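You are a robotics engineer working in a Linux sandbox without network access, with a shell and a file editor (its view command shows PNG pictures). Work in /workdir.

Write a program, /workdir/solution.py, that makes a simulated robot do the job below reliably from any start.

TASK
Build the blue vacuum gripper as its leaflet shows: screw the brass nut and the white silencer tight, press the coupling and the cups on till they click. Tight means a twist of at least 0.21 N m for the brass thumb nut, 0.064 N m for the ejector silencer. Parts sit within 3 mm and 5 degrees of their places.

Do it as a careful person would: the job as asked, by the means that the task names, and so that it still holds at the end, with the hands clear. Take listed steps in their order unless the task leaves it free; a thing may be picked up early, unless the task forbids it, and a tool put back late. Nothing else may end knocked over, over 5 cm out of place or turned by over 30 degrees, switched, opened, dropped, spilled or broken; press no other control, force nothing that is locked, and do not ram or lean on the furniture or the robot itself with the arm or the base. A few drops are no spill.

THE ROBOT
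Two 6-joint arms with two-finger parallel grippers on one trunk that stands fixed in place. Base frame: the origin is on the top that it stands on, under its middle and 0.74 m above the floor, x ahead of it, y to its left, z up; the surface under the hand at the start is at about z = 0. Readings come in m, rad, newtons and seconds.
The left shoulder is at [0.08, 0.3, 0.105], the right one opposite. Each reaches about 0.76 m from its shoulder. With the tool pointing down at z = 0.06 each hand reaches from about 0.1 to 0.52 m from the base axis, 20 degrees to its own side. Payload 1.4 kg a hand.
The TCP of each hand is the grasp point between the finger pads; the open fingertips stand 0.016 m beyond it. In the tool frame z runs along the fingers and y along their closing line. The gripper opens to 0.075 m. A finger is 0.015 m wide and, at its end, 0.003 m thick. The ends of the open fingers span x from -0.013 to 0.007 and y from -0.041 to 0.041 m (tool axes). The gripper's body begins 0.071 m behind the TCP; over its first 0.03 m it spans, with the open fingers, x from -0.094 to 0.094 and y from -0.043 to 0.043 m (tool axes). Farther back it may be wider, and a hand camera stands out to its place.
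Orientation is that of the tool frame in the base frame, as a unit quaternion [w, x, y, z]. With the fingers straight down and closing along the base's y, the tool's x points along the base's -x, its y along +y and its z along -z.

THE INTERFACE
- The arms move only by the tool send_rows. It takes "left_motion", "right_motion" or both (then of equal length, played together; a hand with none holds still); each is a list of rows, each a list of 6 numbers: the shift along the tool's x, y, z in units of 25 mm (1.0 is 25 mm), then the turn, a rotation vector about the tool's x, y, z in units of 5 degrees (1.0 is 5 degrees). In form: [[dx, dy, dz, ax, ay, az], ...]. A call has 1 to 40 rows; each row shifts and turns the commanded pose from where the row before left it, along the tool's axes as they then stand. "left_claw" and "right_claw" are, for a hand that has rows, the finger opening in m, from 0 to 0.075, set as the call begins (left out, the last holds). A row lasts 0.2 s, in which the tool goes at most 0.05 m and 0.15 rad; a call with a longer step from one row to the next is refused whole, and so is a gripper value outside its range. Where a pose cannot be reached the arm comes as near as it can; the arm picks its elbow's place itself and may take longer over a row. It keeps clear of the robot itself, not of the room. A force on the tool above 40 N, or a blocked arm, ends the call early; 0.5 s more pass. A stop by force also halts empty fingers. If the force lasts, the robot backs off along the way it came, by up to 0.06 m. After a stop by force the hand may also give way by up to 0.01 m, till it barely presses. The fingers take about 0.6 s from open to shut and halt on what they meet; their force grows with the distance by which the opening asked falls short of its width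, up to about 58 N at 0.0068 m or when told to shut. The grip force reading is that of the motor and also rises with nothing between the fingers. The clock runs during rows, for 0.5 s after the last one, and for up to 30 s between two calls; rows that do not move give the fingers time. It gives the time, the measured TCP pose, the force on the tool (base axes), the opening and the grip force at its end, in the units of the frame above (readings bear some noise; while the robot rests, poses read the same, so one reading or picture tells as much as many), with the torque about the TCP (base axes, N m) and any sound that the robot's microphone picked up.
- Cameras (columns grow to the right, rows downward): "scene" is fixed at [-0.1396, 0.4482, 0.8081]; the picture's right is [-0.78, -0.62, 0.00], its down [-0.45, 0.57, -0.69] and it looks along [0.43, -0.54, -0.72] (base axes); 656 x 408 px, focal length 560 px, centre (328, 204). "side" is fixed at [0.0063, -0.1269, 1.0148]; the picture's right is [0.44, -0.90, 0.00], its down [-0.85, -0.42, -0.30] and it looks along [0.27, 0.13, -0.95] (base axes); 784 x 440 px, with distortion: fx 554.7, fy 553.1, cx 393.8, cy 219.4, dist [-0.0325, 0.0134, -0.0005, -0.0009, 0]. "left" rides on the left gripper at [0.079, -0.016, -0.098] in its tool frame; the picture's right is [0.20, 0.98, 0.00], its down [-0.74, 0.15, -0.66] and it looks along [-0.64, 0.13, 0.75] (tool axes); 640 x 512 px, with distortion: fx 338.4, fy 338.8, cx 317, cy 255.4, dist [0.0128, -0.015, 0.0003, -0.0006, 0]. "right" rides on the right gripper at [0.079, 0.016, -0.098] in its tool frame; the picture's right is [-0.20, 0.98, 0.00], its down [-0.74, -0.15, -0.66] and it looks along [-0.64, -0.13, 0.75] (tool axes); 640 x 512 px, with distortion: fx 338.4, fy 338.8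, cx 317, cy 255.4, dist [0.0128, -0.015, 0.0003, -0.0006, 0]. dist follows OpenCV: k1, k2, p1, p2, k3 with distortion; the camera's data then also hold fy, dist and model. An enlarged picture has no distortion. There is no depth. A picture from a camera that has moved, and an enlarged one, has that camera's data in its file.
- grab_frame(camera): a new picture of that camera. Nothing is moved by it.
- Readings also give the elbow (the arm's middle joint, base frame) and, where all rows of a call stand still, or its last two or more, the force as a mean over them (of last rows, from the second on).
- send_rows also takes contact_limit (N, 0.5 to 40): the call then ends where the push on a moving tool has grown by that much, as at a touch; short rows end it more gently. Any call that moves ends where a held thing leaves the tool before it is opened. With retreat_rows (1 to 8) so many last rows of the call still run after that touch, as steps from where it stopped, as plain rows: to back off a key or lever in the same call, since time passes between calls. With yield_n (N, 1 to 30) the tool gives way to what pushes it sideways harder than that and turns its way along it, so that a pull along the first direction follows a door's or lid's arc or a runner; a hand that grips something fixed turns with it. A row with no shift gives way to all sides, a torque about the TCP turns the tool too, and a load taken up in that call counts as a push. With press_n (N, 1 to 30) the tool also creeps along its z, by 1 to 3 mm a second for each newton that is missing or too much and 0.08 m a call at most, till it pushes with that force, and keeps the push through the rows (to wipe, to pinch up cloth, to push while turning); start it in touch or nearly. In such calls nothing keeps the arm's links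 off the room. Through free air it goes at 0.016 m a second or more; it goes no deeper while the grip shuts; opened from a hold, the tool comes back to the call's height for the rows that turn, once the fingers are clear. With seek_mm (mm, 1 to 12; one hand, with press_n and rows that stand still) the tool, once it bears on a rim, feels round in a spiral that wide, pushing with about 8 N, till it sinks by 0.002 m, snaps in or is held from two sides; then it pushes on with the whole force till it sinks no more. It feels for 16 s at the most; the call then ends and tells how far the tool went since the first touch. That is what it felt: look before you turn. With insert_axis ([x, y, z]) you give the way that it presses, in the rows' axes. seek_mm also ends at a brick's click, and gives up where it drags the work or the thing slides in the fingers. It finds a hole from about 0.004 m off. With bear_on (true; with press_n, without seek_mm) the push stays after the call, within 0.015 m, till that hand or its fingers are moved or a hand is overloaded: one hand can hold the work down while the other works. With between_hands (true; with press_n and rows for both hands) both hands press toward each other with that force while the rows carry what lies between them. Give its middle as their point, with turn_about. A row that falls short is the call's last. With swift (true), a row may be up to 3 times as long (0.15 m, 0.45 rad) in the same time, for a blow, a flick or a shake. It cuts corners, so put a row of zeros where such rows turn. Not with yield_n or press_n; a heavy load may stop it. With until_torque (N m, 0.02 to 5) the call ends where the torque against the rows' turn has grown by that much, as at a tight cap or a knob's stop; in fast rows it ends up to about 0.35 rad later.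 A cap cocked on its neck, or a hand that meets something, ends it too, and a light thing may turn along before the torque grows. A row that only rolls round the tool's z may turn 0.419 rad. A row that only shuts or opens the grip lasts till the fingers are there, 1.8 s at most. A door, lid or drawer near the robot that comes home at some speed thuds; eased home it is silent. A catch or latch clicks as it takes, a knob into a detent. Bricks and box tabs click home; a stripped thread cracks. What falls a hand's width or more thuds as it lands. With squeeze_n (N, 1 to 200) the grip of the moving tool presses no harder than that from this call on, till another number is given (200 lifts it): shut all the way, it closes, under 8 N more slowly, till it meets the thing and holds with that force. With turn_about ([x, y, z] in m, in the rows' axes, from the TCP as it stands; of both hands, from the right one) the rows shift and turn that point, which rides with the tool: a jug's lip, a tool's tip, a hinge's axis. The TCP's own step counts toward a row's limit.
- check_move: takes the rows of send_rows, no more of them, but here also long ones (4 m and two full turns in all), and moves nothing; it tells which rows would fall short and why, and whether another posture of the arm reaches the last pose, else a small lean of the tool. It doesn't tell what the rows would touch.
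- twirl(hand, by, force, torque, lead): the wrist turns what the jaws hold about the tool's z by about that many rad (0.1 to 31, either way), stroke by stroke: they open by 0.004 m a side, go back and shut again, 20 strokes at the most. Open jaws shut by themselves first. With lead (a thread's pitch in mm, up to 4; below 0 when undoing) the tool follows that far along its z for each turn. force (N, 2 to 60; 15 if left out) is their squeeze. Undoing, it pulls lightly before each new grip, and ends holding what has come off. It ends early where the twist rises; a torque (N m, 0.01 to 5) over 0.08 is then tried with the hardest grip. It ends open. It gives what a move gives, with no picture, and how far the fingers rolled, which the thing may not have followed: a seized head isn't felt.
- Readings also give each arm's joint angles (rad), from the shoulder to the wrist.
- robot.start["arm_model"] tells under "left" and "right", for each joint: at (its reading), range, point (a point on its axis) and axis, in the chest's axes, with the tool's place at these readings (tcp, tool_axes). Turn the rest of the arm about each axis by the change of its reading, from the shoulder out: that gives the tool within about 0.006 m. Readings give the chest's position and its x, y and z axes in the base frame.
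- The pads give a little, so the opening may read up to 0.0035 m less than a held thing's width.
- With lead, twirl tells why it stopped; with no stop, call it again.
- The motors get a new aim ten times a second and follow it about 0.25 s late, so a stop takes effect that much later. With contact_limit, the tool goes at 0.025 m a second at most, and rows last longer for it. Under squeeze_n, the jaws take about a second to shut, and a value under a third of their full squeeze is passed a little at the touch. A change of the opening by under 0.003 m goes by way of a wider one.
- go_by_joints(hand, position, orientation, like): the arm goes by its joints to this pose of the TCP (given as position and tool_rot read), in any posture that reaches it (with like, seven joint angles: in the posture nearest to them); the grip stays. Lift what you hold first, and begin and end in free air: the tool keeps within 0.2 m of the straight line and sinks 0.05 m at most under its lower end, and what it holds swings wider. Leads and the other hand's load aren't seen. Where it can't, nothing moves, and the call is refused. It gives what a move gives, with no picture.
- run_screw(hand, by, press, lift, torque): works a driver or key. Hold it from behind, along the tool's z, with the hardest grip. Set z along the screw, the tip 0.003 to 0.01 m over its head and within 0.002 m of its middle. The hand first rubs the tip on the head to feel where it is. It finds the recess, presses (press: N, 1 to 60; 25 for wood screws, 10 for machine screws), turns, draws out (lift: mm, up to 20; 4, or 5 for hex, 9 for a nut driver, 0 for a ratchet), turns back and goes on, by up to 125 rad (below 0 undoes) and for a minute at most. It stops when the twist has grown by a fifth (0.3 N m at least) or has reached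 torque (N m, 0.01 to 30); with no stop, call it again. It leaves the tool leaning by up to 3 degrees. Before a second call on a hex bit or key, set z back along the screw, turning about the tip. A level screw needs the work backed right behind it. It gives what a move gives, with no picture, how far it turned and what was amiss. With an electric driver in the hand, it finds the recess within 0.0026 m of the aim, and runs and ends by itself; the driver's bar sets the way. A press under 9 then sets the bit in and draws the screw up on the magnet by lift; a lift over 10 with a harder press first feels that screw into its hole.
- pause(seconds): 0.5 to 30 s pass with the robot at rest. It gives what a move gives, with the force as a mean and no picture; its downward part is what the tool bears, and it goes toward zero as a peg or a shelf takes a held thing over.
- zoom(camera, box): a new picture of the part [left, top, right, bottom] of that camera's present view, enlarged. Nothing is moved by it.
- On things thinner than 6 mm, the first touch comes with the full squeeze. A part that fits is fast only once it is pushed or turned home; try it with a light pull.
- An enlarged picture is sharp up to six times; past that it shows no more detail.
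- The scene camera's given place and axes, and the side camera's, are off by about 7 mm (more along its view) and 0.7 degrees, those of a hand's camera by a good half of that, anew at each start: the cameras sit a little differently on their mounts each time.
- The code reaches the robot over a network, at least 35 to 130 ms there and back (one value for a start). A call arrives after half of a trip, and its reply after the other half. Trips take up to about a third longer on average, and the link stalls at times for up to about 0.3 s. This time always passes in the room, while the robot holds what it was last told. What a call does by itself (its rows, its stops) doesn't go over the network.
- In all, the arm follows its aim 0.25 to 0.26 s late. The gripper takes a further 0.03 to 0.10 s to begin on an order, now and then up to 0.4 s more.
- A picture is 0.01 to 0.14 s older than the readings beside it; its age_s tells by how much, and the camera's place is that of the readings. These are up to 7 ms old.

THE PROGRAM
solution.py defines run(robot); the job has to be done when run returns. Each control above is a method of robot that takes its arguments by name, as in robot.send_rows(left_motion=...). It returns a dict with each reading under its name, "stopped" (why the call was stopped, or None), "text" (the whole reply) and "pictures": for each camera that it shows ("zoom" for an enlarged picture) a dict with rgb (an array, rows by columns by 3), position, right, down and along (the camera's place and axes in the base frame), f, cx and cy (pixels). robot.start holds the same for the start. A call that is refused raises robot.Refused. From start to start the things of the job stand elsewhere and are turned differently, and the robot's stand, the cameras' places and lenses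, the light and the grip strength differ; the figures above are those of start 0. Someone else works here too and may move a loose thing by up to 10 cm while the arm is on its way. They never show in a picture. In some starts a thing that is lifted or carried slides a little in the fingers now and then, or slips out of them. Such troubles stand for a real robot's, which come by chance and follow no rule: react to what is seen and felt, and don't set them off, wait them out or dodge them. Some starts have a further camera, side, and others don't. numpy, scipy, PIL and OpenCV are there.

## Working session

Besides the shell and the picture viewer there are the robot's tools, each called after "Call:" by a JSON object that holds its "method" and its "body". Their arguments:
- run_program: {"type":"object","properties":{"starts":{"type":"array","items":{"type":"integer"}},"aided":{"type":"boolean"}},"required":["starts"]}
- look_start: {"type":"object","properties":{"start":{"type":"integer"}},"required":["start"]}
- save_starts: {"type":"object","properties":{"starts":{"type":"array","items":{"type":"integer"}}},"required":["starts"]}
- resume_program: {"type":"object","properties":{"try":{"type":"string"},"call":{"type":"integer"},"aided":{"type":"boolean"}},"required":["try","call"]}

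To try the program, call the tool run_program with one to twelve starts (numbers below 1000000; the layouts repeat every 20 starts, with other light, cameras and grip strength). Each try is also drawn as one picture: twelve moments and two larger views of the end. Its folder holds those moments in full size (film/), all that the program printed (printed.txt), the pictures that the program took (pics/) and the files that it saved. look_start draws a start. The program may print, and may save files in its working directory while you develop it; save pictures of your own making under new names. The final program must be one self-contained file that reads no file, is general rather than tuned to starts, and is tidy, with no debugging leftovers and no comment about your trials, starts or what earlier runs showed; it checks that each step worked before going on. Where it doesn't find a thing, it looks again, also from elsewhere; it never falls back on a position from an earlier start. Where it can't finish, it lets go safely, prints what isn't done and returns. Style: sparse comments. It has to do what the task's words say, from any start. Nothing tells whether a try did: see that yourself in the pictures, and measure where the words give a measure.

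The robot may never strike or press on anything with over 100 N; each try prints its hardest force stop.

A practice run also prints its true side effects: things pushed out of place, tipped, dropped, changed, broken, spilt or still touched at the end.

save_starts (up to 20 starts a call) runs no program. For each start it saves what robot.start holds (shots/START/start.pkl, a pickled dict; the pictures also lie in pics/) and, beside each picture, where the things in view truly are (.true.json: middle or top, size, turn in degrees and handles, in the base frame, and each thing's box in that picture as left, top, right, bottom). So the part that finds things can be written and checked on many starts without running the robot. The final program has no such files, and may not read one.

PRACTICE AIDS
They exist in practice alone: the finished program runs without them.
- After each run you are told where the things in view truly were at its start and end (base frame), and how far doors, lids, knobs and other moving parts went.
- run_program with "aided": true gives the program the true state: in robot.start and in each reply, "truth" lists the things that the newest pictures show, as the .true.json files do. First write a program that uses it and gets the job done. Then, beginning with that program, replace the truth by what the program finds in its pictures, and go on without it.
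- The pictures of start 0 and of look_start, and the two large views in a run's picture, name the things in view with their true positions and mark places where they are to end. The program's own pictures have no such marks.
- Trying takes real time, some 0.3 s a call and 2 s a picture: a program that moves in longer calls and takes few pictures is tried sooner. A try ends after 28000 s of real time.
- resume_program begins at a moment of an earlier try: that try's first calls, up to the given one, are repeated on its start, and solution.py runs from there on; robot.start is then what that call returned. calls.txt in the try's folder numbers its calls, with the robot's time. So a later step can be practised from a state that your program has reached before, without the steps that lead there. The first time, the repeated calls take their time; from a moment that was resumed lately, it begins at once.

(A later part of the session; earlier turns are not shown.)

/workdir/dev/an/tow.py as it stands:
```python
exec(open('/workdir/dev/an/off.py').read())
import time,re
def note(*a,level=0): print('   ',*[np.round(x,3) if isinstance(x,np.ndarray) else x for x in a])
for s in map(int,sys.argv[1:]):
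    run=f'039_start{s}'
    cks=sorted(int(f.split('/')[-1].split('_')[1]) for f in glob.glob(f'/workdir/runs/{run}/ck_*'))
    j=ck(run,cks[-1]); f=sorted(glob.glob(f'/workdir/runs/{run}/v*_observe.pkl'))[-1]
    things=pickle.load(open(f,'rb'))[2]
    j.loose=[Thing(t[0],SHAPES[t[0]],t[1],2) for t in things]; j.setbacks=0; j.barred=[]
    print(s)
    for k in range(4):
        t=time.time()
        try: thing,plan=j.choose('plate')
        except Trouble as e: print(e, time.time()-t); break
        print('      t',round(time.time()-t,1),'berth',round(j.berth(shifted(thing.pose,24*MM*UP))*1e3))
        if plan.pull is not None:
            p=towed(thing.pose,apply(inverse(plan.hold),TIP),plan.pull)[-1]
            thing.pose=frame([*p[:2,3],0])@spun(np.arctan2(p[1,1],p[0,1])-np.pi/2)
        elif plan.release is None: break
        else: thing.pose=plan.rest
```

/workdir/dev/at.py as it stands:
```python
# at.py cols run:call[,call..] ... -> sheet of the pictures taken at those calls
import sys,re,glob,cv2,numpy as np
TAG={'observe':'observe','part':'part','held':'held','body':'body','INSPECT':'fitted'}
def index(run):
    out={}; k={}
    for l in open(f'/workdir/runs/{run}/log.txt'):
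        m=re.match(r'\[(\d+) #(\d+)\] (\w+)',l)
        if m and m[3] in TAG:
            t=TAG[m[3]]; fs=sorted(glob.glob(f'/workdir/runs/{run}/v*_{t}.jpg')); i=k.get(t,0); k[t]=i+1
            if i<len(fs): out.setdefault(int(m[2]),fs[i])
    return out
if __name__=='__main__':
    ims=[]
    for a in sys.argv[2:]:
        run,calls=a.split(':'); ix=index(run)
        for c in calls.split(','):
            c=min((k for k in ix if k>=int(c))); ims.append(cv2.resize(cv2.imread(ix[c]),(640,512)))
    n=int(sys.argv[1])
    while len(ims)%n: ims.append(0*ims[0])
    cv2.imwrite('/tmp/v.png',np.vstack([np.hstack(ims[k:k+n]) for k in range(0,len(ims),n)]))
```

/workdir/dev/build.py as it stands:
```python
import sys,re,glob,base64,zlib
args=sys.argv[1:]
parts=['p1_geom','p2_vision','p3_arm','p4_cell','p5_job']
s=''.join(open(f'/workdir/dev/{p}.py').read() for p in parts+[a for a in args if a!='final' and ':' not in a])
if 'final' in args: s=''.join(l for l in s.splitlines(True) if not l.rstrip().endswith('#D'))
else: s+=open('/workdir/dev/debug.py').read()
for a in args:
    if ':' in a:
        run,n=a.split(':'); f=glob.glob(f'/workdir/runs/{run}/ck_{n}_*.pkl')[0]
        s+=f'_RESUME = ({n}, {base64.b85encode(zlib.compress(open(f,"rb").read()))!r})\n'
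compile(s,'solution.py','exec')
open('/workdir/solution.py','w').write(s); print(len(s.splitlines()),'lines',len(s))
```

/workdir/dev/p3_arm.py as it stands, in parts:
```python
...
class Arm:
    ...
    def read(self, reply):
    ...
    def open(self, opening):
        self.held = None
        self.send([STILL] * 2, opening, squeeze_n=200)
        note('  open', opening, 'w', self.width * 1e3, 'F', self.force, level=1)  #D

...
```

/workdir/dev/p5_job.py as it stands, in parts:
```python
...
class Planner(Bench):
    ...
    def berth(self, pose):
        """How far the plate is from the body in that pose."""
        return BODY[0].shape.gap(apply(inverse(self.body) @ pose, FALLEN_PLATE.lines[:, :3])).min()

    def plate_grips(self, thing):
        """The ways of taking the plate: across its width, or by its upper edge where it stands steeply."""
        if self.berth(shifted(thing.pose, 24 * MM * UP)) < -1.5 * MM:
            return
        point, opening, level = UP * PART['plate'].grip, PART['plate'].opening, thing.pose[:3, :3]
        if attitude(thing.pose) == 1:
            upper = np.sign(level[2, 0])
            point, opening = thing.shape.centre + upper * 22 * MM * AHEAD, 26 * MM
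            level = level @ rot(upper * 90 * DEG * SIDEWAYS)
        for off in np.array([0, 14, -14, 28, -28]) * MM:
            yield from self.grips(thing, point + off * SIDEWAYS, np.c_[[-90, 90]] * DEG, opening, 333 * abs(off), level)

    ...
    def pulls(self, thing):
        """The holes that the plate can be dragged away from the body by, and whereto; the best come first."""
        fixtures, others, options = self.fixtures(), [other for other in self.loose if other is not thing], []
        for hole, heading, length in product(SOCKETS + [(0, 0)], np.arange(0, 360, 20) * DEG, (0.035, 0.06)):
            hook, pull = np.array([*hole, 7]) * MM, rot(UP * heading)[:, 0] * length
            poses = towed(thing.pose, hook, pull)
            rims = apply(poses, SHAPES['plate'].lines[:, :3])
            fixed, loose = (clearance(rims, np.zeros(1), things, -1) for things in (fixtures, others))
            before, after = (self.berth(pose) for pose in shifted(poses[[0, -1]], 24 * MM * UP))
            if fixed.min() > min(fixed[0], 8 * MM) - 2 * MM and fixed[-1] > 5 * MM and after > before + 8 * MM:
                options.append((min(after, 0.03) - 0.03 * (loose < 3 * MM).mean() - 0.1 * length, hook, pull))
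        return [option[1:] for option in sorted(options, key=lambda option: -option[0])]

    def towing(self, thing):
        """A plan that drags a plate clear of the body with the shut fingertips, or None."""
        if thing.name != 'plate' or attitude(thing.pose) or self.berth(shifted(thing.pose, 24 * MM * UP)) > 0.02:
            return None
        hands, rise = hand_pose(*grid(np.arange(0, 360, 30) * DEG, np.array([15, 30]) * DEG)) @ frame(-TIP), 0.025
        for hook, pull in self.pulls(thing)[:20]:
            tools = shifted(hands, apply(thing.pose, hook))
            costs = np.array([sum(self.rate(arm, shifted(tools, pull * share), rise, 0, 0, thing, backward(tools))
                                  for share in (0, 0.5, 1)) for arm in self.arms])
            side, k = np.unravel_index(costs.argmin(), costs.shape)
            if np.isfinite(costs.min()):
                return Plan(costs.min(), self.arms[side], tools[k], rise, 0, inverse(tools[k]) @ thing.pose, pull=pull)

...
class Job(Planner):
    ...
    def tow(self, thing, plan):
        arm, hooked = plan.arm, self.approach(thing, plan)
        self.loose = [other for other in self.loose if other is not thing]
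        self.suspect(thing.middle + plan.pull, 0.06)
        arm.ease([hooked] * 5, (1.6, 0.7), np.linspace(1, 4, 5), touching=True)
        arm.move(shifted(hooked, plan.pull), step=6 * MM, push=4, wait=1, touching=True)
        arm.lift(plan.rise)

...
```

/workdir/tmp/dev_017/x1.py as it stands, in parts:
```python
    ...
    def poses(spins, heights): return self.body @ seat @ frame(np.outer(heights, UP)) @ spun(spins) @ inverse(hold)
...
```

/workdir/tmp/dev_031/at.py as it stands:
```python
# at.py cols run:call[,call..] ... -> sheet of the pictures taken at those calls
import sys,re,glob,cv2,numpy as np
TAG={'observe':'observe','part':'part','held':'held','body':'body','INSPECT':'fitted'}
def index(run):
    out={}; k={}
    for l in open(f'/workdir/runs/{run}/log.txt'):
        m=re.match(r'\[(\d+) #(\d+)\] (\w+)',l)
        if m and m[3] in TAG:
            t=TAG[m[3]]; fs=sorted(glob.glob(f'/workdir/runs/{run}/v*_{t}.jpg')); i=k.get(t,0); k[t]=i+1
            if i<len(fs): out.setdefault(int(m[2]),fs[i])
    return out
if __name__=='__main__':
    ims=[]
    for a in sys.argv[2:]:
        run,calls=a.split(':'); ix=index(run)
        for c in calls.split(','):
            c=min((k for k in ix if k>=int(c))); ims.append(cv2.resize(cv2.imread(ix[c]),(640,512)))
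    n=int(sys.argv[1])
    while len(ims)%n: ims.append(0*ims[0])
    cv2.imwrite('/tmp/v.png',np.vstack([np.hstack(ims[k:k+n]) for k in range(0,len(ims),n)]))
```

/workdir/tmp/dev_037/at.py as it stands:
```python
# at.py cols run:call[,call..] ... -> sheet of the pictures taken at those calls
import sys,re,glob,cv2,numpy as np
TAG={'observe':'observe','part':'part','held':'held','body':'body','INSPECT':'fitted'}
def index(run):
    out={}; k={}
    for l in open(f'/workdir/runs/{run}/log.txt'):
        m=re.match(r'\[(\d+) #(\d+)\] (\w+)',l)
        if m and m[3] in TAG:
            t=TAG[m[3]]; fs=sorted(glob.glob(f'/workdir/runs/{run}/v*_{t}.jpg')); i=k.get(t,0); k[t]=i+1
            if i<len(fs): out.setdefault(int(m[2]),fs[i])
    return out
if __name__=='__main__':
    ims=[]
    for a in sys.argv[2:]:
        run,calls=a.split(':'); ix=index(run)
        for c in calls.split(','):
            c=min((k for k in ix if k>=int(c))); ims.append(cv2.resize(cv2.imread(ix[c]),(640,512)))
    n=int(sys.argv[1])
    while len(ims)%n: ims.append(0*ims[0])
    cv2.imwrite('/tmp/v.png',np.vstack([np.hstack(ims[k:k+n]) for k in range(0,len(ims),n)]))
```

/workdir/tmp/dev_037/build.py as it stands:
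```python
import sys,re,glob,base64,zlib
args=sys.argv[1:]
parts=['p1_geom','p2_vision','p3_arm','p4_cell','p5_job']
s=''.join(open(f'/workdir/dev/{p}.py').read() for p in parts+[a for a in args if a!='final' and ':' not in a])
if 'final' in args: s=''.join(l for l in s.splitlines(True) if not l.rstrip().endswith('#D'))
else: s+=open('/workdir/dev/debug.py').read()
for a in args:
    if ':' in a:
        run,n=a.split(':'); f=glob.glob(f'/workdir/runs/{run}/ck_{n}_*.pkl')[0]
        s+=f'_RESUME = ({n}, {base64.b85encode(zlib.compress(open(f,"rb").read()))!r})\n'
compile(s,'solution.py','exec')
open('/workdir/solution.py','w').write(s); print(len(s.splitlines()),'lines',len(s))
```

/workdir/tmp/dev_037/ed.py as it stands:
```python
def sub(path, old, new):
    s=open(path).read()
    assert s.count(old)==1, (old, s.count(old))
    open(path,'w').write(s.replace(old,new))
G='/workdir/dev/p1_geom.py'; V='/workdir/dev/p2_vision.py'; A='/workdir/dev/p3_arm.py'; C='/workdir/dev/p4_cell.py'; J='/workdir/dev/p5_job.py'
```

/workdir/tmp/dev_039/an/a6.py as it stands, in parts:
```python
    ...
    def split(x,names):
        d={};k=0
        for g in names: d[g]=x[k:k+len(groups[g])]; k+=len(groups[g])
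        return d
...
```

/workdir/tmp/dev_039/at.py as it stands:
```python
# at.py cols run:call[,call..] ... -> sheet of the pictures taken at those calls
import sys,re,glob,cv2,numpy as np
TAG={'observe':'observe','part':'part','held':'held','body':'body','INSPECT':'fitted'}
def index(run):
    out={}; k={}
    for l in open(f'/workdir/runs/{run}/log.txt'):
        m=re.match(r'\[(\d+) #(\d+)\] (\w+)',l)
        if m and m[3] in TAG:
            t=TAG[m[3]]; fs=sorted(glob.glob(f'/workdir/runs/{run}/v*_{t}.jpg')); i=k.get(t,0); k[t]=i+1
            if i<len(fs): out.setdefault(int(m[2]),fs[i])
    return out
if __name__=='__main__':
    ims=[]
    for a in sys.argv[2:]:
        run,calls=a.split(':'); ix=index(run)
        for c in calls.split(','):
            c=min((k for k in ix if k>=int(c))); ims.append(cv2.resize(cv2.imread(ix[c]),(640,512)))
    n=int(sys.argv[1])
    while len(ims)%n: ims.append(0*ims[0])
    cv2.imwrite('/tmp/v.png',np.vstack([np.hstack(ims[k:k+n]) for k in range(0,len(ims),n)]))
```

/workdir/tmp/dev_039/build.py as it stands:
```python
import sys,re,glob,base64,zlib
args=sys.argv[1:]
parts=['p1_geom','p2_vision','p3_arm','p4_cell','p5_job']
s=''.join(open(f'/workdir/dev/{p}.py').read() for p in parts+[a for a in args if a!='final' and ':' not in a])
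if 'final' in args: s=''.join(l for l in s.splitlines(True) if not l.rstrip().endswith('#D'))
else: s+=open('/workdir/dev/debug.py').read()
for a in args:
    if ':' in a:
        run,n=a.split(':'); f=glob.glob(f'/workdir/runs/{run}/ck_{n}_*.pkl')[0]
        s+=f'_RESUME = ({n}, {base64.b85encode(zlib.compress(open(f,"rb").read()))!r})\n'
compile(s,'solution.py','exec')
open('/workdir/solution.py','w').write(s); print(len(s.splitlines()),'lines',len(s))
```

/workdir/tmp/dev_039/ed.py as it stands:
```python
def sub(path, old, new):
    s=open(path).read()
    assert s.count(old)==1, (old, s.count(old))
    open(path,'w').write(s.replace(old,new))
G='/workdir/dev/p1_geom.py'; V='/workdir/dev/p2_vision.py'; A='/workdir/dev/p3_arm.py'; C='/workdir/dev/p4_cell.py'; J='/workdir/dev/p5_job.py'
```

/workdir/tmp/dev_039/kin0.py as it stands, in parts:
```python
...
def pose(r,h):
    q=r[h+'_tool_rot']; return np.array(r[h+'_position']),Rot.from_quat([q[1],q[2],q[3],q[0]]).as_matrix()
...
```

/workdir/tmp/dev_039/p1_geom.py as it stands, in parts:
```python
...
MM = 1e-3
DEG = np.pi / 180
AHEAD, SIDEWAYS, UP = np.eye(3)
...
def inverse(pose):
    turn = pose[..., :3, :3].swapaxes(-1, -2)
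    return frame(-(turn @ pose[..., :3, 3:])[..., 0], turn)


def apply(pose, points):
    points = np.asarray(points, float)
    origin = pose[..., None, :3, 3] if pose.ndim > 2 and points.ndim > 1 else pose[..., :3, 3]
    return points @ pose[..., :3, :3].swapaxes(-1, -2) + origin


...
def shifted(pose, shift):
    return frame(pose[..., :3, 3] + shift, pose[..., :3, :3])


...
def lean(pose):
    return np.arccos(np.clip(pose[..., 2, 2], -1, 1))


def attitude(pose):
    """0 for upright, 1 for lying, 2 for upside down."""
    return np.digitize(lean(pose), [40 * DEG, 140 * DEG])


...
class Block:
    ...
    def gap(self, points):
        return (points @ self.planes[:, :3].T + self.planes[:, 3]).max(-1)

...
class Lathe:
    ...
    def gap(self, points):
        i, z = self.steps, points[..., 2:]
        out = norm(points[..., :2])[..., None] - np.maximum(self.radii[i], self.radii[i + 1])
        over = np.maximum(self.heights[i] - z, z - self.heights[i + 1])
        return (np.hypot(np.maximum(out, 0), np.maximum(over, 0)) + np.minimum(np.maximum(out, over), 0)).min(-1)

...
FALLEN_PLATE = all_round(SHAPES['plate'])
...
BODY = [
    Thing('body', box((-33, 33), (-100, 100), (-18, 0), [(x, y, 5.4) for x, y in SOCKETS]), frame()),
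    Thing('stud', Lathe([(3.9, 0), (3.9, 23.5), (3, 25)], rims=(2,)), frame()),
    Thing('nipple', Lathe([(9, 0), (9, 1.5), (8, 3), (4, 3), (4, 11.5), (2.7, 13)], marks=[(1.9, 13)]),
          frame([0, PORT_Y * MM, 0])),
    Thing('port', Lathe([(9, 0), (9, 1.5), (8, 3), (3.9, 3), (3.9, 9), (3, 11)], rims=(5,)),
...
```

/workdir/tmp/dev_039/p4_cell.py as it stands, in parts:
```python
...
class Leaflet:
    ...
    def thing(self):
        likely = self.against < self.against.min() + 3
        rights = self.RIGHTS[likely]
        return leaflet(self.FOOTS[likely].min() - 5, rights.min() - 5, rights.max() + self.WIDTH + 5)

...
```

Call:
{"method": "run_program", "body": {"starts": [342,344,346,360,361,363,365,367]}}

```text
start 342: the program ran to its end; ended at 579 s after 308 calls; force stops 0; side effects: none; picture: runs/040_start342/film.png
truly, at the start (base frame, m): cup stem middle [0.255, 0.024, 0.024], turned 11.0 degrees; cup stem middle [0.419, -0.21, 0.024], turned 85.0 degrees; cup stem middle [0.165, 0.063, 0.024], turned -93.0 degrees; cup stem middle [0.228, 0.067, 0.024], turned -43.0 degrees; clamp plate middle [0.344, -0.261, 0.005], turned 72.0 degrees; brass thumb nut middle [0.147, -0.196, 0.008], turned 41.0 degrees; ejector silencer middle [0.125, -0.014, 0.015], turned 90.0 degrees; hose coupling middle [0.472, -0.247, 0.012], turned -95.0 degrees; suction cup middle [0.298, 0.178, 0.012], turned 39.0 degrees; suction cup middle [0.454, -0.12, 0.012], turned -171.0 degrees; suction cup middle [0.235, -0.077, 0.012], turned -151.0 degrees; suction cup middle [0.54, -0.258, 0.012], turned -173.0 degrees; blue pump head middle [0.36, 0.32, 0.013], turned -90.0 degrees; inlet filter middle [0.465, 0.33, 0.02], turned -90.0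 degrees; valve plate middle [0.36, 0.408, 0.005], turned -90.0 degrees; pump diaphragm middle [0.468, 0.405, 0.007], turned -90.0 degrees
truly, at the end (base frame, m): cup stem middle [0.323, -0.1, 0.056], turned -18.0 degrees; cup stem middle [0.323, -0.01, 0.056], turned -170.0 degrees; cup stem middle [0.357, -0.01, 0.056], turned 11.0 degrees; cup stem middle [0.357, -0.1, 0.056], turned -124.0 degrees; clamp plate middle [0.34, -0.054, 0.054], turned 90.0 degrees; brass thumb nut middle [0.147, -0.196, 0.008], turned 41.0 degrees; ejector silencer middle [0.125, -0.014, 0.015], turned 90.0 degrees; hose coupling middle [0.472, -0.247, 0.012], turned -95.0 degrees; suction cup middle [0.298, 0.178, 0.012], turned 39.0 degrees; suction cup middle [0.485, -0.144, 0.016], turned -56.0 degrees; suction cup middle [0.235, -0.077, 0.012], turned -151.0 degrees; suction cup middle [0.54, -0.258, 0.012], turned -173.0 degrees; green lens middle [0.17, -0.455, 0.028], turned -90.0 degrees; red bulb middle [0.08, -0.455, 0.014], turned -90.0 degrees; terminal housing middle [0.11, -0.545, 0.026], turned -90.0 degrees; top cover middle [0.21, -0.555, 0.008], turned -90.0 degrees
drops 1 drops 2 drops 3 drops 4 drops 4 Not fitted: 1 x nut, 1 x silencer, 1 x coupling, 4 x cup.

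start 344: the program ran to its end; ended at 439 s after 256 calls; force stops 0; side effects: none; picture: runs/040_start344/film.png
truly, at the start (base frame, m): cup stem middle [0.463, 0.123, 0.024], turned 160.0 degrees; cup stem middle [0.27, 0.088, 0.024], turned 68.0 degrees; cup stem middle [0.18, -0.216, 0.024], turned -136.0 degrees; cup stem middle [0.48, -0.063, 0.024], turned -135.0 degrees; clamp plate middle [0.332, -0.426, 0.005], turned -45.0 degrees; brass thumb nut middle [0.16, -0.133, 0.008], turned 108.0 degrees; ejector silencer middle [0.312, -0.022, 0.015], turned 55.0 degrees; hose coupling middle [0.441, -0.038, 0.012], turned 92.0 degrees; suction cup middle [0.222, -0.154, 0.012], turned -169.0 degrees; suction cup middle [0.437, -0.305, 0.012], turned -57.0 degrees; suction cup middle [0.454, -0.21, 0.012], turned -137.0 degrees; suction cup middle [0.186, -0.025, 0.012], turned -95.0 degrees; valve plate middle [0.36, 0.308, 0.005], turned -90.0 degrees; inlet filter middle [0.465, 0.23, 0.02], turned -90.0 degrees; pump diaphragm middle [0.468, 0.305, 0.007], turned -90.0 degrees; blue pump head middle [0.36, 0.22, 0.013], turned -90.0 degrees
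truly, at the end (base frame, m): cup stem middle [0.323, -0.2, 0.056], turned 116.0 degrees; cup stem middle [0.323, -0.11, 0.056], turned -22.0 degrees; cup stem middle [0.357, -0.2, 0.056], turned -121.0 degrees; cup stem middle [0.357, -0.11, 0.056], turned -165.0 degrees; clamp plate middle [0.339, -0.155, 0.054], turned 90.0 degrees; brass thumb nut middle [0.16, -0.133, 0.008], turned 108.0 degrees; ejector silencer middle [0.312, -0.022, 0.015], turned 55.0 degrees; hose coupling middle [0.441, -0.038, 0.012], turned 92.0 degrees; suction cup middle [0.221, -0.155, 0.012], turned -174.0 degrees; suction cup middle [0.437, -0.337, 0.012], turned -30.0 degrees; suction cup middle [0.462, -0.183, 0.012], turned -106.0 degrees; suction cup middle [0.186, -0.025, 0.012], turned -95.0 degrees; link pipe middle [0.235, 0.475, 0.013], turned -90.0 degrees; green lens middle [0.17, -0.555, 0.028], turned -90.0 degrees; black thumb nut middle [0.235, 0.365, 0.008], turned -90.0 degrees; black thumb nut middle [0.235, 0.308, 0.008], turned -90.0 degrees
drops 1 drops 2 drops 3 drops 4 drops 4 Not fitted: 1 x nut, 1 x silencer, 1 x coupling, 4 x cup.

start 346: the program ran to its end; ended at 571 s after 271 calls; force stops 0; side effects: none; picture: runs/040_start346/film.png
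truly, at the start (base frame, m): cup stem middle [0.18, -0.017, 0.024], turned -132.0 degrees; cup stem middle [0.209, 0.11, 0.024], turned 84.0 degrees; cup stem middle [0.292, 0.16, 0.024], turned -66.0 degrees; cup stem middle [0.182, -0.09, 0.024], turned -40.0 degrees; clamp plate middle [0.236, -0.344, 0.005], turned 150.0 degrees; brass thumb nut middle [0.078, -0.167, 0.008], turned 103.0 degrees; ejector silencer middle [0.201, -0.205, 0.015], turned 33.0 degrees; hose coupling middle [0.41, -0.096, 0.012], turned 16.0 degrees; suction cup middle [0.407, 0.05, 0.012], turned -54.0 degrees; suction cup middle [0.192, -0.142, 0.012], turned 161.0 degrees; suction cup middle [0.123, -0.044, 0.012], turned -127.0 degrees; suction cup middle [0.386, -0.336, 0.012], turned -172.0 degrees; inlet filter middle [0.415, 0.28, 0.02], turned -90.0 degrees; pump diaphragm middle [0.418, 0.355, 0.007], turned -90.0 degrees; blue pump head middle [0.31, 0.27, 0.013], turned -90.0 degrees; valve plate middle [0.31, 0.358, 0.005], turned -90.0 degrees
truly, at the end (base frame, m): cup stem middle [0.273, -0.06, 0.056], turned -146.0 degrees; cup stem middle [0.307, -0.06, 0.056], turned 174.0 degrees; cup stem middle [0.307, -0.15, 0.056], turned -95.0 degrees; cup stem middle [0.273, -0.15, 0.056], turned -66.0 degrees; clamp plate middle [0.289, -0.105, 0.054], turned 90.0 degrees; brass thumb nut middle [0.078, -0.167, 0.008], turned 103.0 degrees; ejector silencer middle [0.201, -0.205, 0.015], turned 33.0 degrees; hose coupling middle [0.41, -0.096, 0.012], turned 16.0 degrees; suction cup middle [0.407, 0.05, 0.012], turned -54.0 degrees; suction cup middle [0.192, -0.142, 0.012], turned 161.0 degrees; suction cup middle [0.123, -0.044, 0.012], turned -127.0 degrees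; suction cup middle [0.386, -0.336, 0.012], turned -172.0 degrees; black thumb nut middle [0.185, 0.415, 0.008], turned -90.0 degrees; green lens middle [0.12, -0.505, 0.028], turned -90.0 degrees; link pipe middle [0.185, 0.525, 0.013], turned -90.0 degrees; pump drive middle [0.29, 0.525, 0.05], turned -90.0 degrees
drops 1 drops 2 drops 3 drops 4 drops 4 Not fitted: 1 x nut, 1 x silencer, 1 x coupling, 4 x cup.

start 360: the program ran to its end; ended at 410 s after 244 calls; force stops 0; side effects: none; picture: runs/040_start360/film.png
truly, at the start (base frame, m): cup stem middle [0.329, 0.22, 0.024], turned -32.0 degrees; cup stem middle [0.233, 0.092, 0.024], turned 35.0 degrees; cup stem middle [0.248, 0.187, 0.024], turned -68.0 degrees; cup stem middle [0.238, 0.01, 0.024], turned 177.0 degrees; clamp plate middle [0.411, -0.278, 0.005], turned -31.0 degrees; brass thumb nut middle [0.128, 0.021, 0.008], turned 23.0 degrees; ejector silencer middle [0.252, -0.095, 0.015], turned -82.0 degrees; hose coupling middle [0.294, -0.238, 0.012], turned 178.0 degrees; suction cup middle [0.437, -0.023, 0.012], turned 27.0 degrees; suction cup middle [0.463, -0.087, 0.012], turned 170.0 degrees; suction cup middle [0.154, -0.104, 0.012], turned 117.0 degrees; suction cup middle [0.466, -0.143, 0.012], turned -65.0 degrees; blue pump head middle [0.36, 0.32, 0.013], turned -90.0 degrees; inlet filter middle [0.465, 0.33, 0.02], turned -90.0 degrees; valve plate middle [0.36, 0.408, 0.005], turned -90.0 degrees; pump diaphragm middle [0.468, 0.405, 0.007], turned -90.0 degrees
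truly, at the end (base frame, m): cup stem middle [0.357, -0.1, 0.056], turned -46.0 degrees; cup stem middle [0.323, -0.01, 0.056], turned -56.0 degrees; cup stem middle [0.357, -0.01, 0.056], turned 22.0 degrees; cup stem middle [0.323, -0.1, 0.056], turned 147.0 degrees; clamp plate middle [0.339, -0.054, 0.054], turned -90.0 degrees; brass thumb nut middle [0.128, 0.021, 0.008], turned 23.0 degrees; ejector silencer middle [0.252, -0.095, 0.015], turned -82.0 degrees; hose coupling middle [0.287, -0.261, 0.012], turned 172.0 degrees; suction cup middle [0.437, -0.023, 0.012], turned 27.0 degrees; suction cup middle [0.463, -0.087, 0.012], turned 170.0 degrees; suction cup middle [0.154, -0.104, 0.012], turned 117.0 degrees; suction cup middle [0.466, -0.143, 0.012], turned -65.0 degrees; green lens middle [0.17, -0.455, 0.028], turned -90.0 degrees; red bulb middle [0.08, -0.455, 0.014], turned -90.0 degrees; black thumb nut middle [0.235, 0.408, 0.008], turned -90.0 degrees; terminal housing middle [0.11, -0.545, 0.026], turned -90.0 degrees
drops 1 drops 2 drops 3 drops 4 drops 4 Not fitted: 1 x nut, 1 x silencer, 1 x coupling, 4 x cup.

start 361: the program ran to its end; ended at 548 s after 318 calls; force stops 0; side effects: none; picture: runs/040_start361/film.png
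truly, at the start (base frame, m): cup stem middle [0.205, -0.112, 0.024], turned 174.0 degrees; cup stem middle [0.436, -0.037, 0.024], turned -81.0 degrees; cup stem middle [0.208, -0.061, 0.024], turned 56.0 degrees; cup stem middle [0.257, -0.055, 0.024], turned 90.0 degrees; clamp plate middle [0.379, -0.27, 0.005], turned 1.0 degrees; brass thumb nut middle [0.339, -0.192, 0.008], turned -87.0 degrees; ejector silencer middle [0.127, 0.049, 0.015], turned 127.0 degrees; hose coupling middle [0.449, 0.016, 0.012], turned -44.0 degrees; suction cup middle [0.199, 0.045, 0.012], turned -56.0 degrees; suction cup middle [0.315, 0.243, 0.012], turned 94.0 degrees; suction cup middle [0.346, -0.342, 0.012], turned -74.0 degrees; suction cup middle [0.307, 0.076, 0.012], turned -100.0 degrees; blue pump head middle [0.36, 0.32, 0.013], turned -90.0 degrees; inlet filter middle [0.465, 0.33, 0.02], turned -90.0 degrees; valve plate middle [0.36, 0.408, 0.005], turned -90.0 degrees; pump diaphragm middle [0.468, 0.405, 0.007], turned -90.0 degrees
truly, at the end (base frame, m): cup stem middle [0.357, -0.01, 0.056], turned 83.0 degrees; cup stem middle [0.322, -0.1, 0.056], turned -141.0 degrees; cup stem middle [0.323, -0.01, 0.056], turned 101.0 degrees; cup stem middle [0.356, -0.1, 0.056], turned 56.0 degrees; clamp plate middle [0.339, -0.054, 0.054], turned 90.0 degrees; brass thumb nut middle [0.325, -0.184, 0.008], turned -82.0 degrees; ejector silencer middle [0.127, 0.049, 0.015], turned 127.0 degrees; hose coupling middle [0.449, 0.016, 0.012], turned -44.0 degrees; suction cup middle [0.199, 0.045, 0.012], turned -56.0 degrees; suction cup middle [0.315, 0.243, 0.012], turned 94.0 degrees; suction cup middle [0.346, -0.342, 0.012], turned -74.0 degrees; suction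 cup middle [0.307, 0.076, 0.012], turned -100.0 degrees; green lens middle [0.17, -0.455, 0.028], turned -90.0 degrees; black thumb nut middle [0.235, 0.465, 0.008], turned -90.0 degrees; red bulb middle [0.08, -0.455, 0.014], turned -90.0 degrees; terminal housing middle [0.11, -0.545, 0.026], turned -90.0 degrees
drops 1 drops 2 drops 3 drops 4 drops 4 Not fitted: 1 x nut, 1 x silencer, 1 x coupling, 4 x cup.

start 363: the program ran to its end; ended at 627 s after 330 calls; force stops 0; side effects: none; picture: runs/040_start363/film.png
truly, at the start (base frame, m): cup stem middle [0.13, -0.19, 0.024], turned -62.0 degrees; cup stem middle [0.032, -0.147, 0.008], turned 58.0 degrees; cup stem middle [0.432, 0.094, 0.024], turned -82.0 degrees; cup stem middle [0.103, 0.02, 0.024], turned 150.0 degrees; clamp plate middle [0.209, -0.394, 0.005], turned -8.0 degrees; brass thumb nut middle [0.244, 0.125, 0.008], turned 97.0 degrees; ejector silencer middle [0.386, 0.038, 0.015], turned 167.0 degrees; hose coupling middle [0.136, -0.104, 0.012], turned -157.0 degrees; suction cup middle [0.345, 0.149, 0.012], turned -79.0 degrees; suction cup middle [0.17, 0.066, 0.012], turned 150.0 degrees; suction cup middle [0.199, -0.315, 0.012], turned -143.0 degrees; suction cup middle [0.274, -0.321, 0.012], turned 39.0 degrees; pump diaphragm middle [0.368, 0.305, 0.007], turned -90.0 degrees; inlet filter middle [0.365, 0.23, 0.02], turned -90.0 degrees; vacuum gripper leaflet middle [0.491, -0.216, 0.133], turned -89.0 degrees; valve plate middle [0.26, 0.308, 0.005], turned -90.0 degrees
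truly, at the end (base frame, m): cup stem middle [0.257, -0.11, 0.056], turned -32.0 degrees; cup stem middle [0.223, -0.2, 0.056], turned -31.0 degrees; cup stem middle [0.223, -0.11, 0.056], turned 37.0 degrees; cup stem middle [0.257, -0.2, 0.056], turned 79.0 degrees; clamp plate middle [0.241, -0.155, 0.054], turned -90.0 degrees; brass thumb nut middle [0.244, 0.125, 0.008], turned 97.0 degrees; ejector silencer middle [0.386, 0.038, 0.015], turned 167.0 degrees; hose coupling middle [0.136, -0.104, 0.012], turned -157.0 degrees; suction cup middle [0.345, 0.149, 0.012], turned -79.0 degrees; suction cup middle [0.17, 0.066, 0.012], turned 150.0 degrees; suction cup middle [0.199, -0.315, 0.012], turned -143.0 degrees; suction cup middle [0.268, -0.322, 0.012], turned 12.0 degrees; pump drive middle [0.24, 0.475, 0.05], turned -90.0 degrees; link pipe middle [0.135, 0.475, 0.013], turned -90.0 degrees; black thumb nut middle [0.135, 0.365, 0.008], turned -90.0 degrees; green lens middle [0.07, -0.555, 0.028], turned -90.0 degrees
drops 1 drops 2 drops 3 drops 4 drops 4 Not fitted: 1 x nut, 1 x silencer, 1 x coupling, 4 x cup.

start 365: the program ran to its end; ended at 709 s after 247 calls; force stops 0; side effects: none; picture: runs/040_start365/film.png
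truly, at the start (base frame, m): cup stem middle [0.297, 0.108, 0.024], turned -174.0 degrees; cup stem middle [0.308, -0.211, 0.024], turned 110.0 degrees; cup stem middle [0.19, -0.048, 0.024], turned -176.0 degrees; cup stem middle [0.387, 0.223, 0.024], turned -35.0 degrees; clamp plate middle [0.461, -0.349, 0.005], turned -94.0 degrees; brass thumb nut middle [0.223, -0.263, 0.008], turned 86.0 degrees; ejector silencer middle [0.153, -0.069, 0.015], turned 112.0 degrees; hose coupling middle [0.314, -0.263, 0.012], turned -174.0 degrees; suction cup middle [0.234, -0.003, 0.012], turned 101.0 degrees; suction cup middle [0.466, -0.019, 0.012], turned 9.0 degrees; suction cup middle [0.372, -0.208, 0.012], turned 5.0 degrees; suction cup middle [0.129, -0.167, 0.012], turned 71.0 degrees; blue pump head middle [0.36, 0.32, 0.013], turned -90.0 degrees; inlet filter middle [0.465, 0.33, 0.02], turned -90.0 degrees; valve plate middle [0.36, 0.408, 0.005], turned -90.0 degrees; pump diaphragm middle [0.468, 0.405, 0.007], turned -90.0 degrees
truly, at the end (base frame, m): cup stem middle [0.323, -0.01, 0.056], turned -143.0 degrees; cup stem middle [0.357, -0.1, 0.056], turned 171.0 degrees; cup stem middle [0.323, -0.1, 0.056], turned 155.0 degrees; cup stem middle [0.357, -0.01, 0.056], turned 12.0 degrees; clamp plate middle [0.393, -0.106, 0.025], turned -90.0 degrees; brass thumb nut middle [0.223, -0.263, 0.008], turned 86.0 degrees; ejector silencer middle [0.153, -0.069, 0.015], turned 112.0 degrees; hose coupling middle [0.314, -0.263, 0.012], turned -174.0 degrees; suction cup middle [0.234, -0.003, 0.012], turned 101.0 degrees; suction cup middle [0.466, -0.019, 0.012], turned 9.0 degrees; suction cup middle [0.372, -0.208, 0.012], turned 5.0 degrees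; suction cup middle [0.129, -0.167, 0.012], turned 71.0 degrees; green lens middle [0.17, -0.455, 0.028], turned -90.0 degrees; red bulb middle [0.08, -0.455, 0.014], turned -90.0 degrees; terminal housing middle [0.11, -0.545, 0.026], turned -90.0 degrees; top cover middle [0.21, -0.555, 0.008], turned -90.0 degrees
drops 1 drops 1 Stopped: the plate was not found.
Not fitted: 1 x plate, 1 x nut, 1 x silencer, 1 x coupling, 4 x cup.

start 367: the program ran to its end; ended at 345 s after 211 calls; force stops 0; side effects: none; picture: runs/040_start367/film.png
truly, at the start (base frame, m): cup stem middle [0.379, -0.074, 0.024], turned 148.0 degrees; cup stem middle [0.203, -0.317, 0.024], turned 23.0 degrees; cup stem middle [0.193, -0.059, 0.024], turned 158.0 degrees; cup stem middle [0.158, -0.213, 0.024], turned 168.0 degrees; clamp plate middle [0.365, -0.329, 0.005], turned -30.0 degrees; brass thumb nut middle [0.246, 0.018, 0.008], turned 108.0 degrees; ejector silencer middle [0.273, -0.349, 0.015], turned 31.0 degrees; hose coupling middle [0.197, -0.182, 0.012], turned -33.0 degrees; suction cup middle [0.205, -0.122, 0.012], turned 88.0 degrees; suction cup middle [0.113, -0.1, 0.012], turned 44.0 degrees; suction cup middle [0.045, -0.116, 0.012], turned 134.0 degrees; suction cup middle [0.303, -0.467, 0.012], turned 100.0 degrees; pump diaphragm middle [0.418, 0.305, 0.007], turned -90.0 degrees; inlet filter middle [0.415, 0.23, 0.02], turned -90.0 degrees; valve plate middle [0.31, 0.308, 0.005], turned -90.0 degrees; blue pump head middle [0.31, 0.22, 0.013], turned -90.0 degrees
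truly, at the end (base frame, m): cup stem middle [0.273, -0.2, 0.056], turned 88.0 degrees; cup stem middle [0.307, -0.11, 0.056], turned 121.0 degrees; cup stem middle [0.273, -0.11, 0.056], turned 144.0 degrees; cup stem middle [0.307, -0.2, 0.056], turned -161.0 degrees; clamp plate middle [0.289, -0.155, 0.054], turned -90.0 degrees; brass thumb nut middle [0.246, 0.018, 0.008], turned 108.0 degrees; ejector silencer middle [0.27, -0.352, 0.015], turned 26.0 degrees; hose coupling middle [0.197, -0.182, 0.012], turned -33.0 degrees; suction cup middle [0.205, -0.122, 0.012], turned 88.0 degrees; suction cup middle [0.113, -0.1, 0.012], turned 44.0 degrees; suction cup middle [0.045, -0.116, 0.012], turned 134.0 degrees; suction cup middle [0.303, -0.467, 0.012], turned 100.0 degrees; link pipe middle [0.185, 0.475, 0.013], turned -90.0 degrees; black thumb nut middle [0.185, 0.365, 0.008], turned -90.0 degrees; green lens middle [0.12, -0.555, 0.028], turned -90.0 degrees; pump drive middle [0.29, 0.475, 0.05], turned -90.0 degrees
drops 1 drops 2 drops 3 drops 4 drops 4 Not fitted: 1 x nut, 1 x silencer, 1 x coupling, 4 x cup.
```

```bash
cd /workdir && for s in 342 344 346 360 361 363 367; do echo == $s; sed -n '/DROP/,$p' runs/040_start$s/log.txt | grep -E "DROP|PLAN|TROUBLE" | sed -E 's/^\[[0-9]+ #([0-9]+)\] /\1 /; s/DROP.*/DROP/; s/PLAN ([a-z]+) ([a-z]+) \[[^]]*\]mm ([a-z]+) ([0-9.]*).*/\1 \2 \4/; s/TROUBLE the (right|left) arm was stopped.*held thing.*/SLIP/' | cut -c1-60 | tr '\n' '|'; echo; done; grep -A14 "towing" runs/040_start342/log.txt | cut -c1-170 | head -16; grep askew runs/040_start365/log.txt | sed -E 's/.*askew ([0-9.]+) .*/\1/' | tr '\n' ' '
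python - <<'P'
import cv2,glob,numpy as np
ims=[cv2.resize(cv2.imread(f)[:400],(400,250)) for f in sorted(glob.glob('runs/040_start365/v*_observe.jpg'))[-48:-33]]
cv2.imwrite('/tmp/v.png',np.vstack([np.hstack(ims[k:k+5]) for k in (0,5,10)]))
P
```

```text
== 342
140 DROP|147 plate direct 5.7|155 SLIP|159 plate direct 6.2|170 DROP|177 plate direct 8|188 DROP|195 plate direct 5.4|205 DROP|212 plate direct 11.4|275 TROUBLE the plate would not go into its place|283 plate direct 6.1|
== 344
146 DROP|153 plate direct 5.6|163 DROP|170 plate towing 6.9|182 plate direct 5.2|193 DROP|200 plate towing 6.4|212 plate direct 15.1|216 TROUBLE the plate needs another grip|216 plate direct 16.9|228 DROP|233 plate direct 18.4|
== 346
144 DROP|151 plate direct 5.9|161 DROP|166 plate direct 6|177 DROP|184 plate direct 5.5|195 DROP|234 TROUBLE the plate was not found|248 plate direct 26.1|
== 360
132 DROP|139 plate direct 15.3|150 TROUBLE the fingers missed the plate|153 plate towing 11|165 plate direct 6.1|175 DROP|182 plate direct 5.5|193 DROP|200 plate direct 8.3|212 DROP|219 plate direct 11.1|
== 361
132 DROP|139 plate direct 5.5|152 DROP|157 plate direct 15.1|165 SLIP|165 plate towing 7.9|181 plate direct 18.8|195 TROUBLE the fingers missed the plate|198 plate towing 8.3|212 plate direct 6.9|223 DROP|228 plate direct 10.5|235 SLIP|235 plate direct 13.1|240 TROUBLE the plate is not where it was seen|240 plate towing 7.7|253 plate direct 6.2|257 TROUBLE the plate is not where it was seen|260 plate direct 6.2|272 DROP|277 plate towing 6.3|288 plate direct 12.9|
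== 363
218 DROP|223 plate direct 14.9|235 DROP|240 plate direct 14.5|252 DROP|257 plate direct 6.3|268 DROP|275 plate towing 8|287 plate towing 8|301 plate direct 13.2|
== 367
126 DROP|133 plate direct 9.9|145 DROP|152 plate direct 5.9|163 DROP|170 plate direct 15.4|181 DROP|188 plate direct 5.4|
0.6 0.45 0.98 0.96 0 0 0.62 0 0.99 0 0.59 0.51 0 0.51 0 0.47 0 0.9 0 0.98 0 0 1 0.49 0 0.53 0 0.46 0.52 
```

View /tmp/v.png

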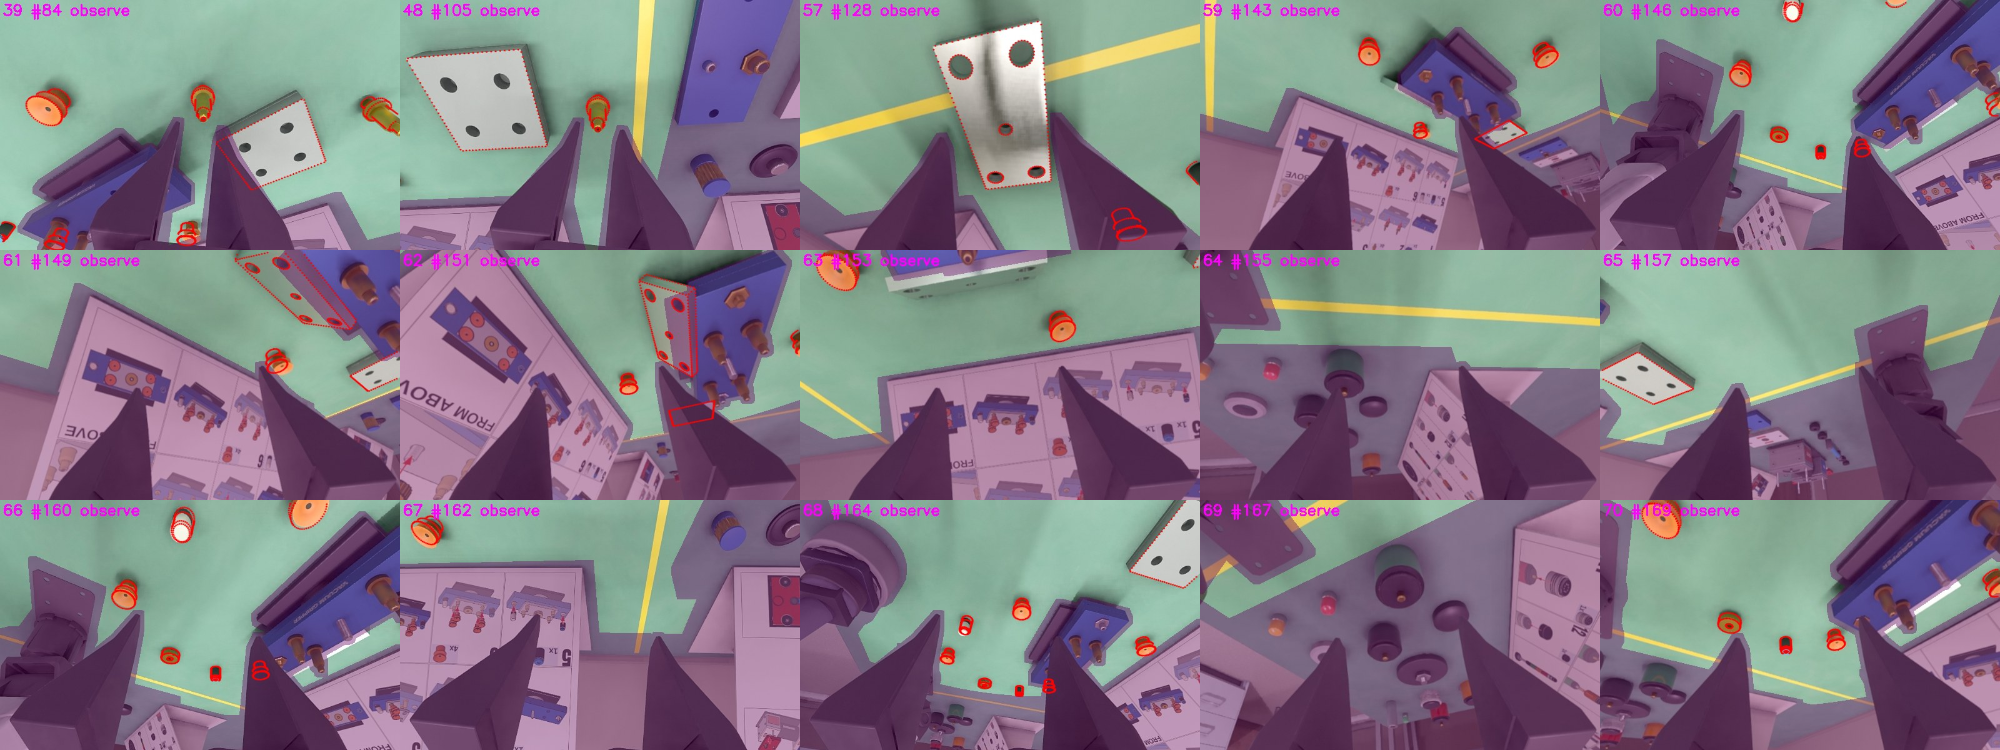

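```bash
cd /workdir && python - <<'P'
exec(open('/workdir/dev/ed.py').read())
sub(J,'''        """How far the plate is from the body in that pose."""
        return BODY[0].shape.gap(apply(inverse(self.body) @ pose, FALLEN_PLATE.lines[:, :3])).min()
''','''        """How far the plate passes from the body when it is lifted from that pose."""
        rim = apply(shifted(pose, 24 * MM * UP), FALLEN_PLATE.lines[:, :3])
        return BODY[0].shape.gap(apply(inverse(self.body), rim)).min()
''')
sub(J,"if self.berth(shifted(thing.pose, 24 * MM * UP)) < -1.5 * MM:","if self.berth(thing.pose) < -1.5 * MM:")
sub(J,"            before, after = (self.berth(pose) for pose in shifted(poses[[0, -1]], 24 * MM * UP))\n","            before, after = self.berth(poses[0]), self.berth(poses[-1])\n")
sub(J,"if thing.name != 'plate' or attitude(thing.pose) or self.berth(shifted(thing.pose, 24 * MM * UP)) > 0.02:","if thing.name != 'plate' or lean(thing.pose) > 65 * DEG or self.berth(thing.pose) > 0.025:")
sub('/workdir/dev/an/tow.py',"j.berth(shifted(thing.pose,24*MM*UP))","j.berth(thing.pose)")
sub('/workdir/dev/an/tow.py',"for s in map(int,sys.argv[1:]):\n    run=f'039_start{s}'","for s in sys.argv[1:]:\n    run,v=(s.split(':')+['*'])[:2]")
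sub('/workdir/dev/an/tow.py',"/v*_observe.pkl","/v{v}_observe.pkl")
P
python dev/build.py; python dev/an/tow.py 040_start365:062 039_start344; awk '/#212\]/,/#275\]/' runs/040_start342/log.txt | grep -vE "moved|eased|travel|observe|shut" | cut -c1-150 | head -24
```

```text
2262 lines 117140
040_start365:062
    PLAN plate towing [ 0.4 -0.1  0. ] right 6.4 tilt 15 [0. 0. 0.] [-0. -0.  0.]
      t 6.9 berth 12
    PLAN plate direct [ 0.4 -0.1  0. ] right 23.2 tilt 20 None [-0. -0.  0.]
      t 2.1 berth 24
039_start344
    PLAN plate towing [ 0.4 -0.2  0. ] right 7.8 tilt 15 [0. 0. 0.] [0. 0. 0.]
      t 2.9 berth 2
    PLAN plate direct [ 0.4 -0.2  0. ] right 18.0 tilt 10 None [-0.  0.  0.]
      t 2.2 berth 30
    [353 #212] blob pale plate 0 [ 433.7 -130.9    4.5]mm [0.72 0.11 0.94 1.  ]
    [353 #212] blob pale silencer 0 [121.1  -4.8  14.5]mm [0.88 0.   1.   1.  ]
    [353 #212] blob pale plate 0 [371.2 -89.3   4.5]mm [0.83 0.18 0.06 1.  ]
    [353 #212] blob orange cup 0 [ 484.6 -146.4   12. ]mm [0.83 0.07 0.59 1.  ]
    [353 #212] blob orange cup 0 [300.4 180.1  12. ]mm [0.69 0.   0.79 1.  ]
    [353 #212] blob orange cup 0 [233.9 -71.   12. ]mm [0.83 0.   0.13 1.  ]
    [353 #212] blob brass nut 0 [ 142.4 -190.8    7.5]mm [0.98 0.03 1.   0.95]
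    [353 #212] blob dark coupling 90 [ 389.4 -144.5    8.5]mm [0.   0.4  0.67 1.  ]
[353 #212] askew 0.96 7 [ 420.7 -145.4   23.8]mm 23
[353 #212] PLAN plate direct [ 422.5 -145.5   27.9]mm right 11.4 tilt 16 None [-0.   1.8 -1.1]mm
[362 #214] part plate [0.93] 243 [ 420.2 -144.8   23.8]mm [-0.5  0.6 -0.  -6.5 -3.6  2.7]
    [362 #215] blob orange cup 0 [ 538.3 -260.    12. ]mm [0.88 0.   1.   1.  ]
    [362 #215] blob orange cup 0 [ 484.7 -143.2   12. ]mm [0.95 0.04 0.55 1.  ]
    [362 #215] blob blue coupling 0 [ 469.4 -248.1   11.9]mm [0.9 0.  1.  1. ]
    [362 #215] blob dark coupling 90 [ 484.9 -147.7    8.4]mm [0.   0.11 0.7  1.  ]
[366 #217] in tool [-0.2  0.5 -1.  -4.3  1.2  1.4]
[370 #220] held plate [0.16, 0.14, 0.16] 28 40 [ 4.6  0.  15.4]mm [-0.2  0.  -0.  -1.1  0.3 -3.5] axis [-501.3    0.8]
[370 #221] part plate [0.27, 0.11, 0.09] 66 [ 425.2 -146.7   28.9]mm [ 5.1 -1.9  5.  -6.  -9.3 15.5]
[382 #225] held plate [0.22, 0.2, 0.22] 28 54 [ 4.8  0.  15.5]mm [-0.   0.   0.1 -0.3  3.2 -2.9] axis [-503.8    1.2]
[382 #225] body right 1 19 [-1.   0.4  0.6 -4.7  0.2  3.1]
[382 #225] align plate [ 0.8  0.2 38.9 -3.5 -1.6 -2.4]
[387 #227] held plate [0.21, 0.22, 0.22] 28 54 [ 4.4  0.  15.8]mm [-0.4  0.   0.3 -1.2 -3.3 -2.4] axis [-498.2    0.1]
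[387 #227] body right 1 20 [-0.8 -0.1 -0.5 -8.6  0.1 -3. ]
[387 #227] seen-nominal [-0.5 -0.  -0.4]mm
```

```bash
cd /workdir && python dev/at.py 4 040_start342:214,220,225,227 && python -c "
import cv2; im=cv2.imread('/tmp/v.png'); print(im.shape); cv2.imwrite('/tmp/v.png',cv2.resize(im,None,fx=1600/im.shape[1],fy=1600/im.shape[1],interpolation=3))"; cat runs/03[0-7]_*/log.txt | grep -E "\] held " | awk '{n=$4; match($0,/[0-9.]+\] [0-9]+ [0-9]+ \[/); s=substr($0,RSTART,RLENGTH); split(s,a,"]"); t[n]++; if (a[1]+0<0.45) b[n]++} END {for (k in t) print k, t[k], b[k]+0}'
```

```text
(512, 2560, 3)
nut 227 40
plate 267 39
cup 902 156
coupling 208 40
silencer 184 40
stem 1147 167
```

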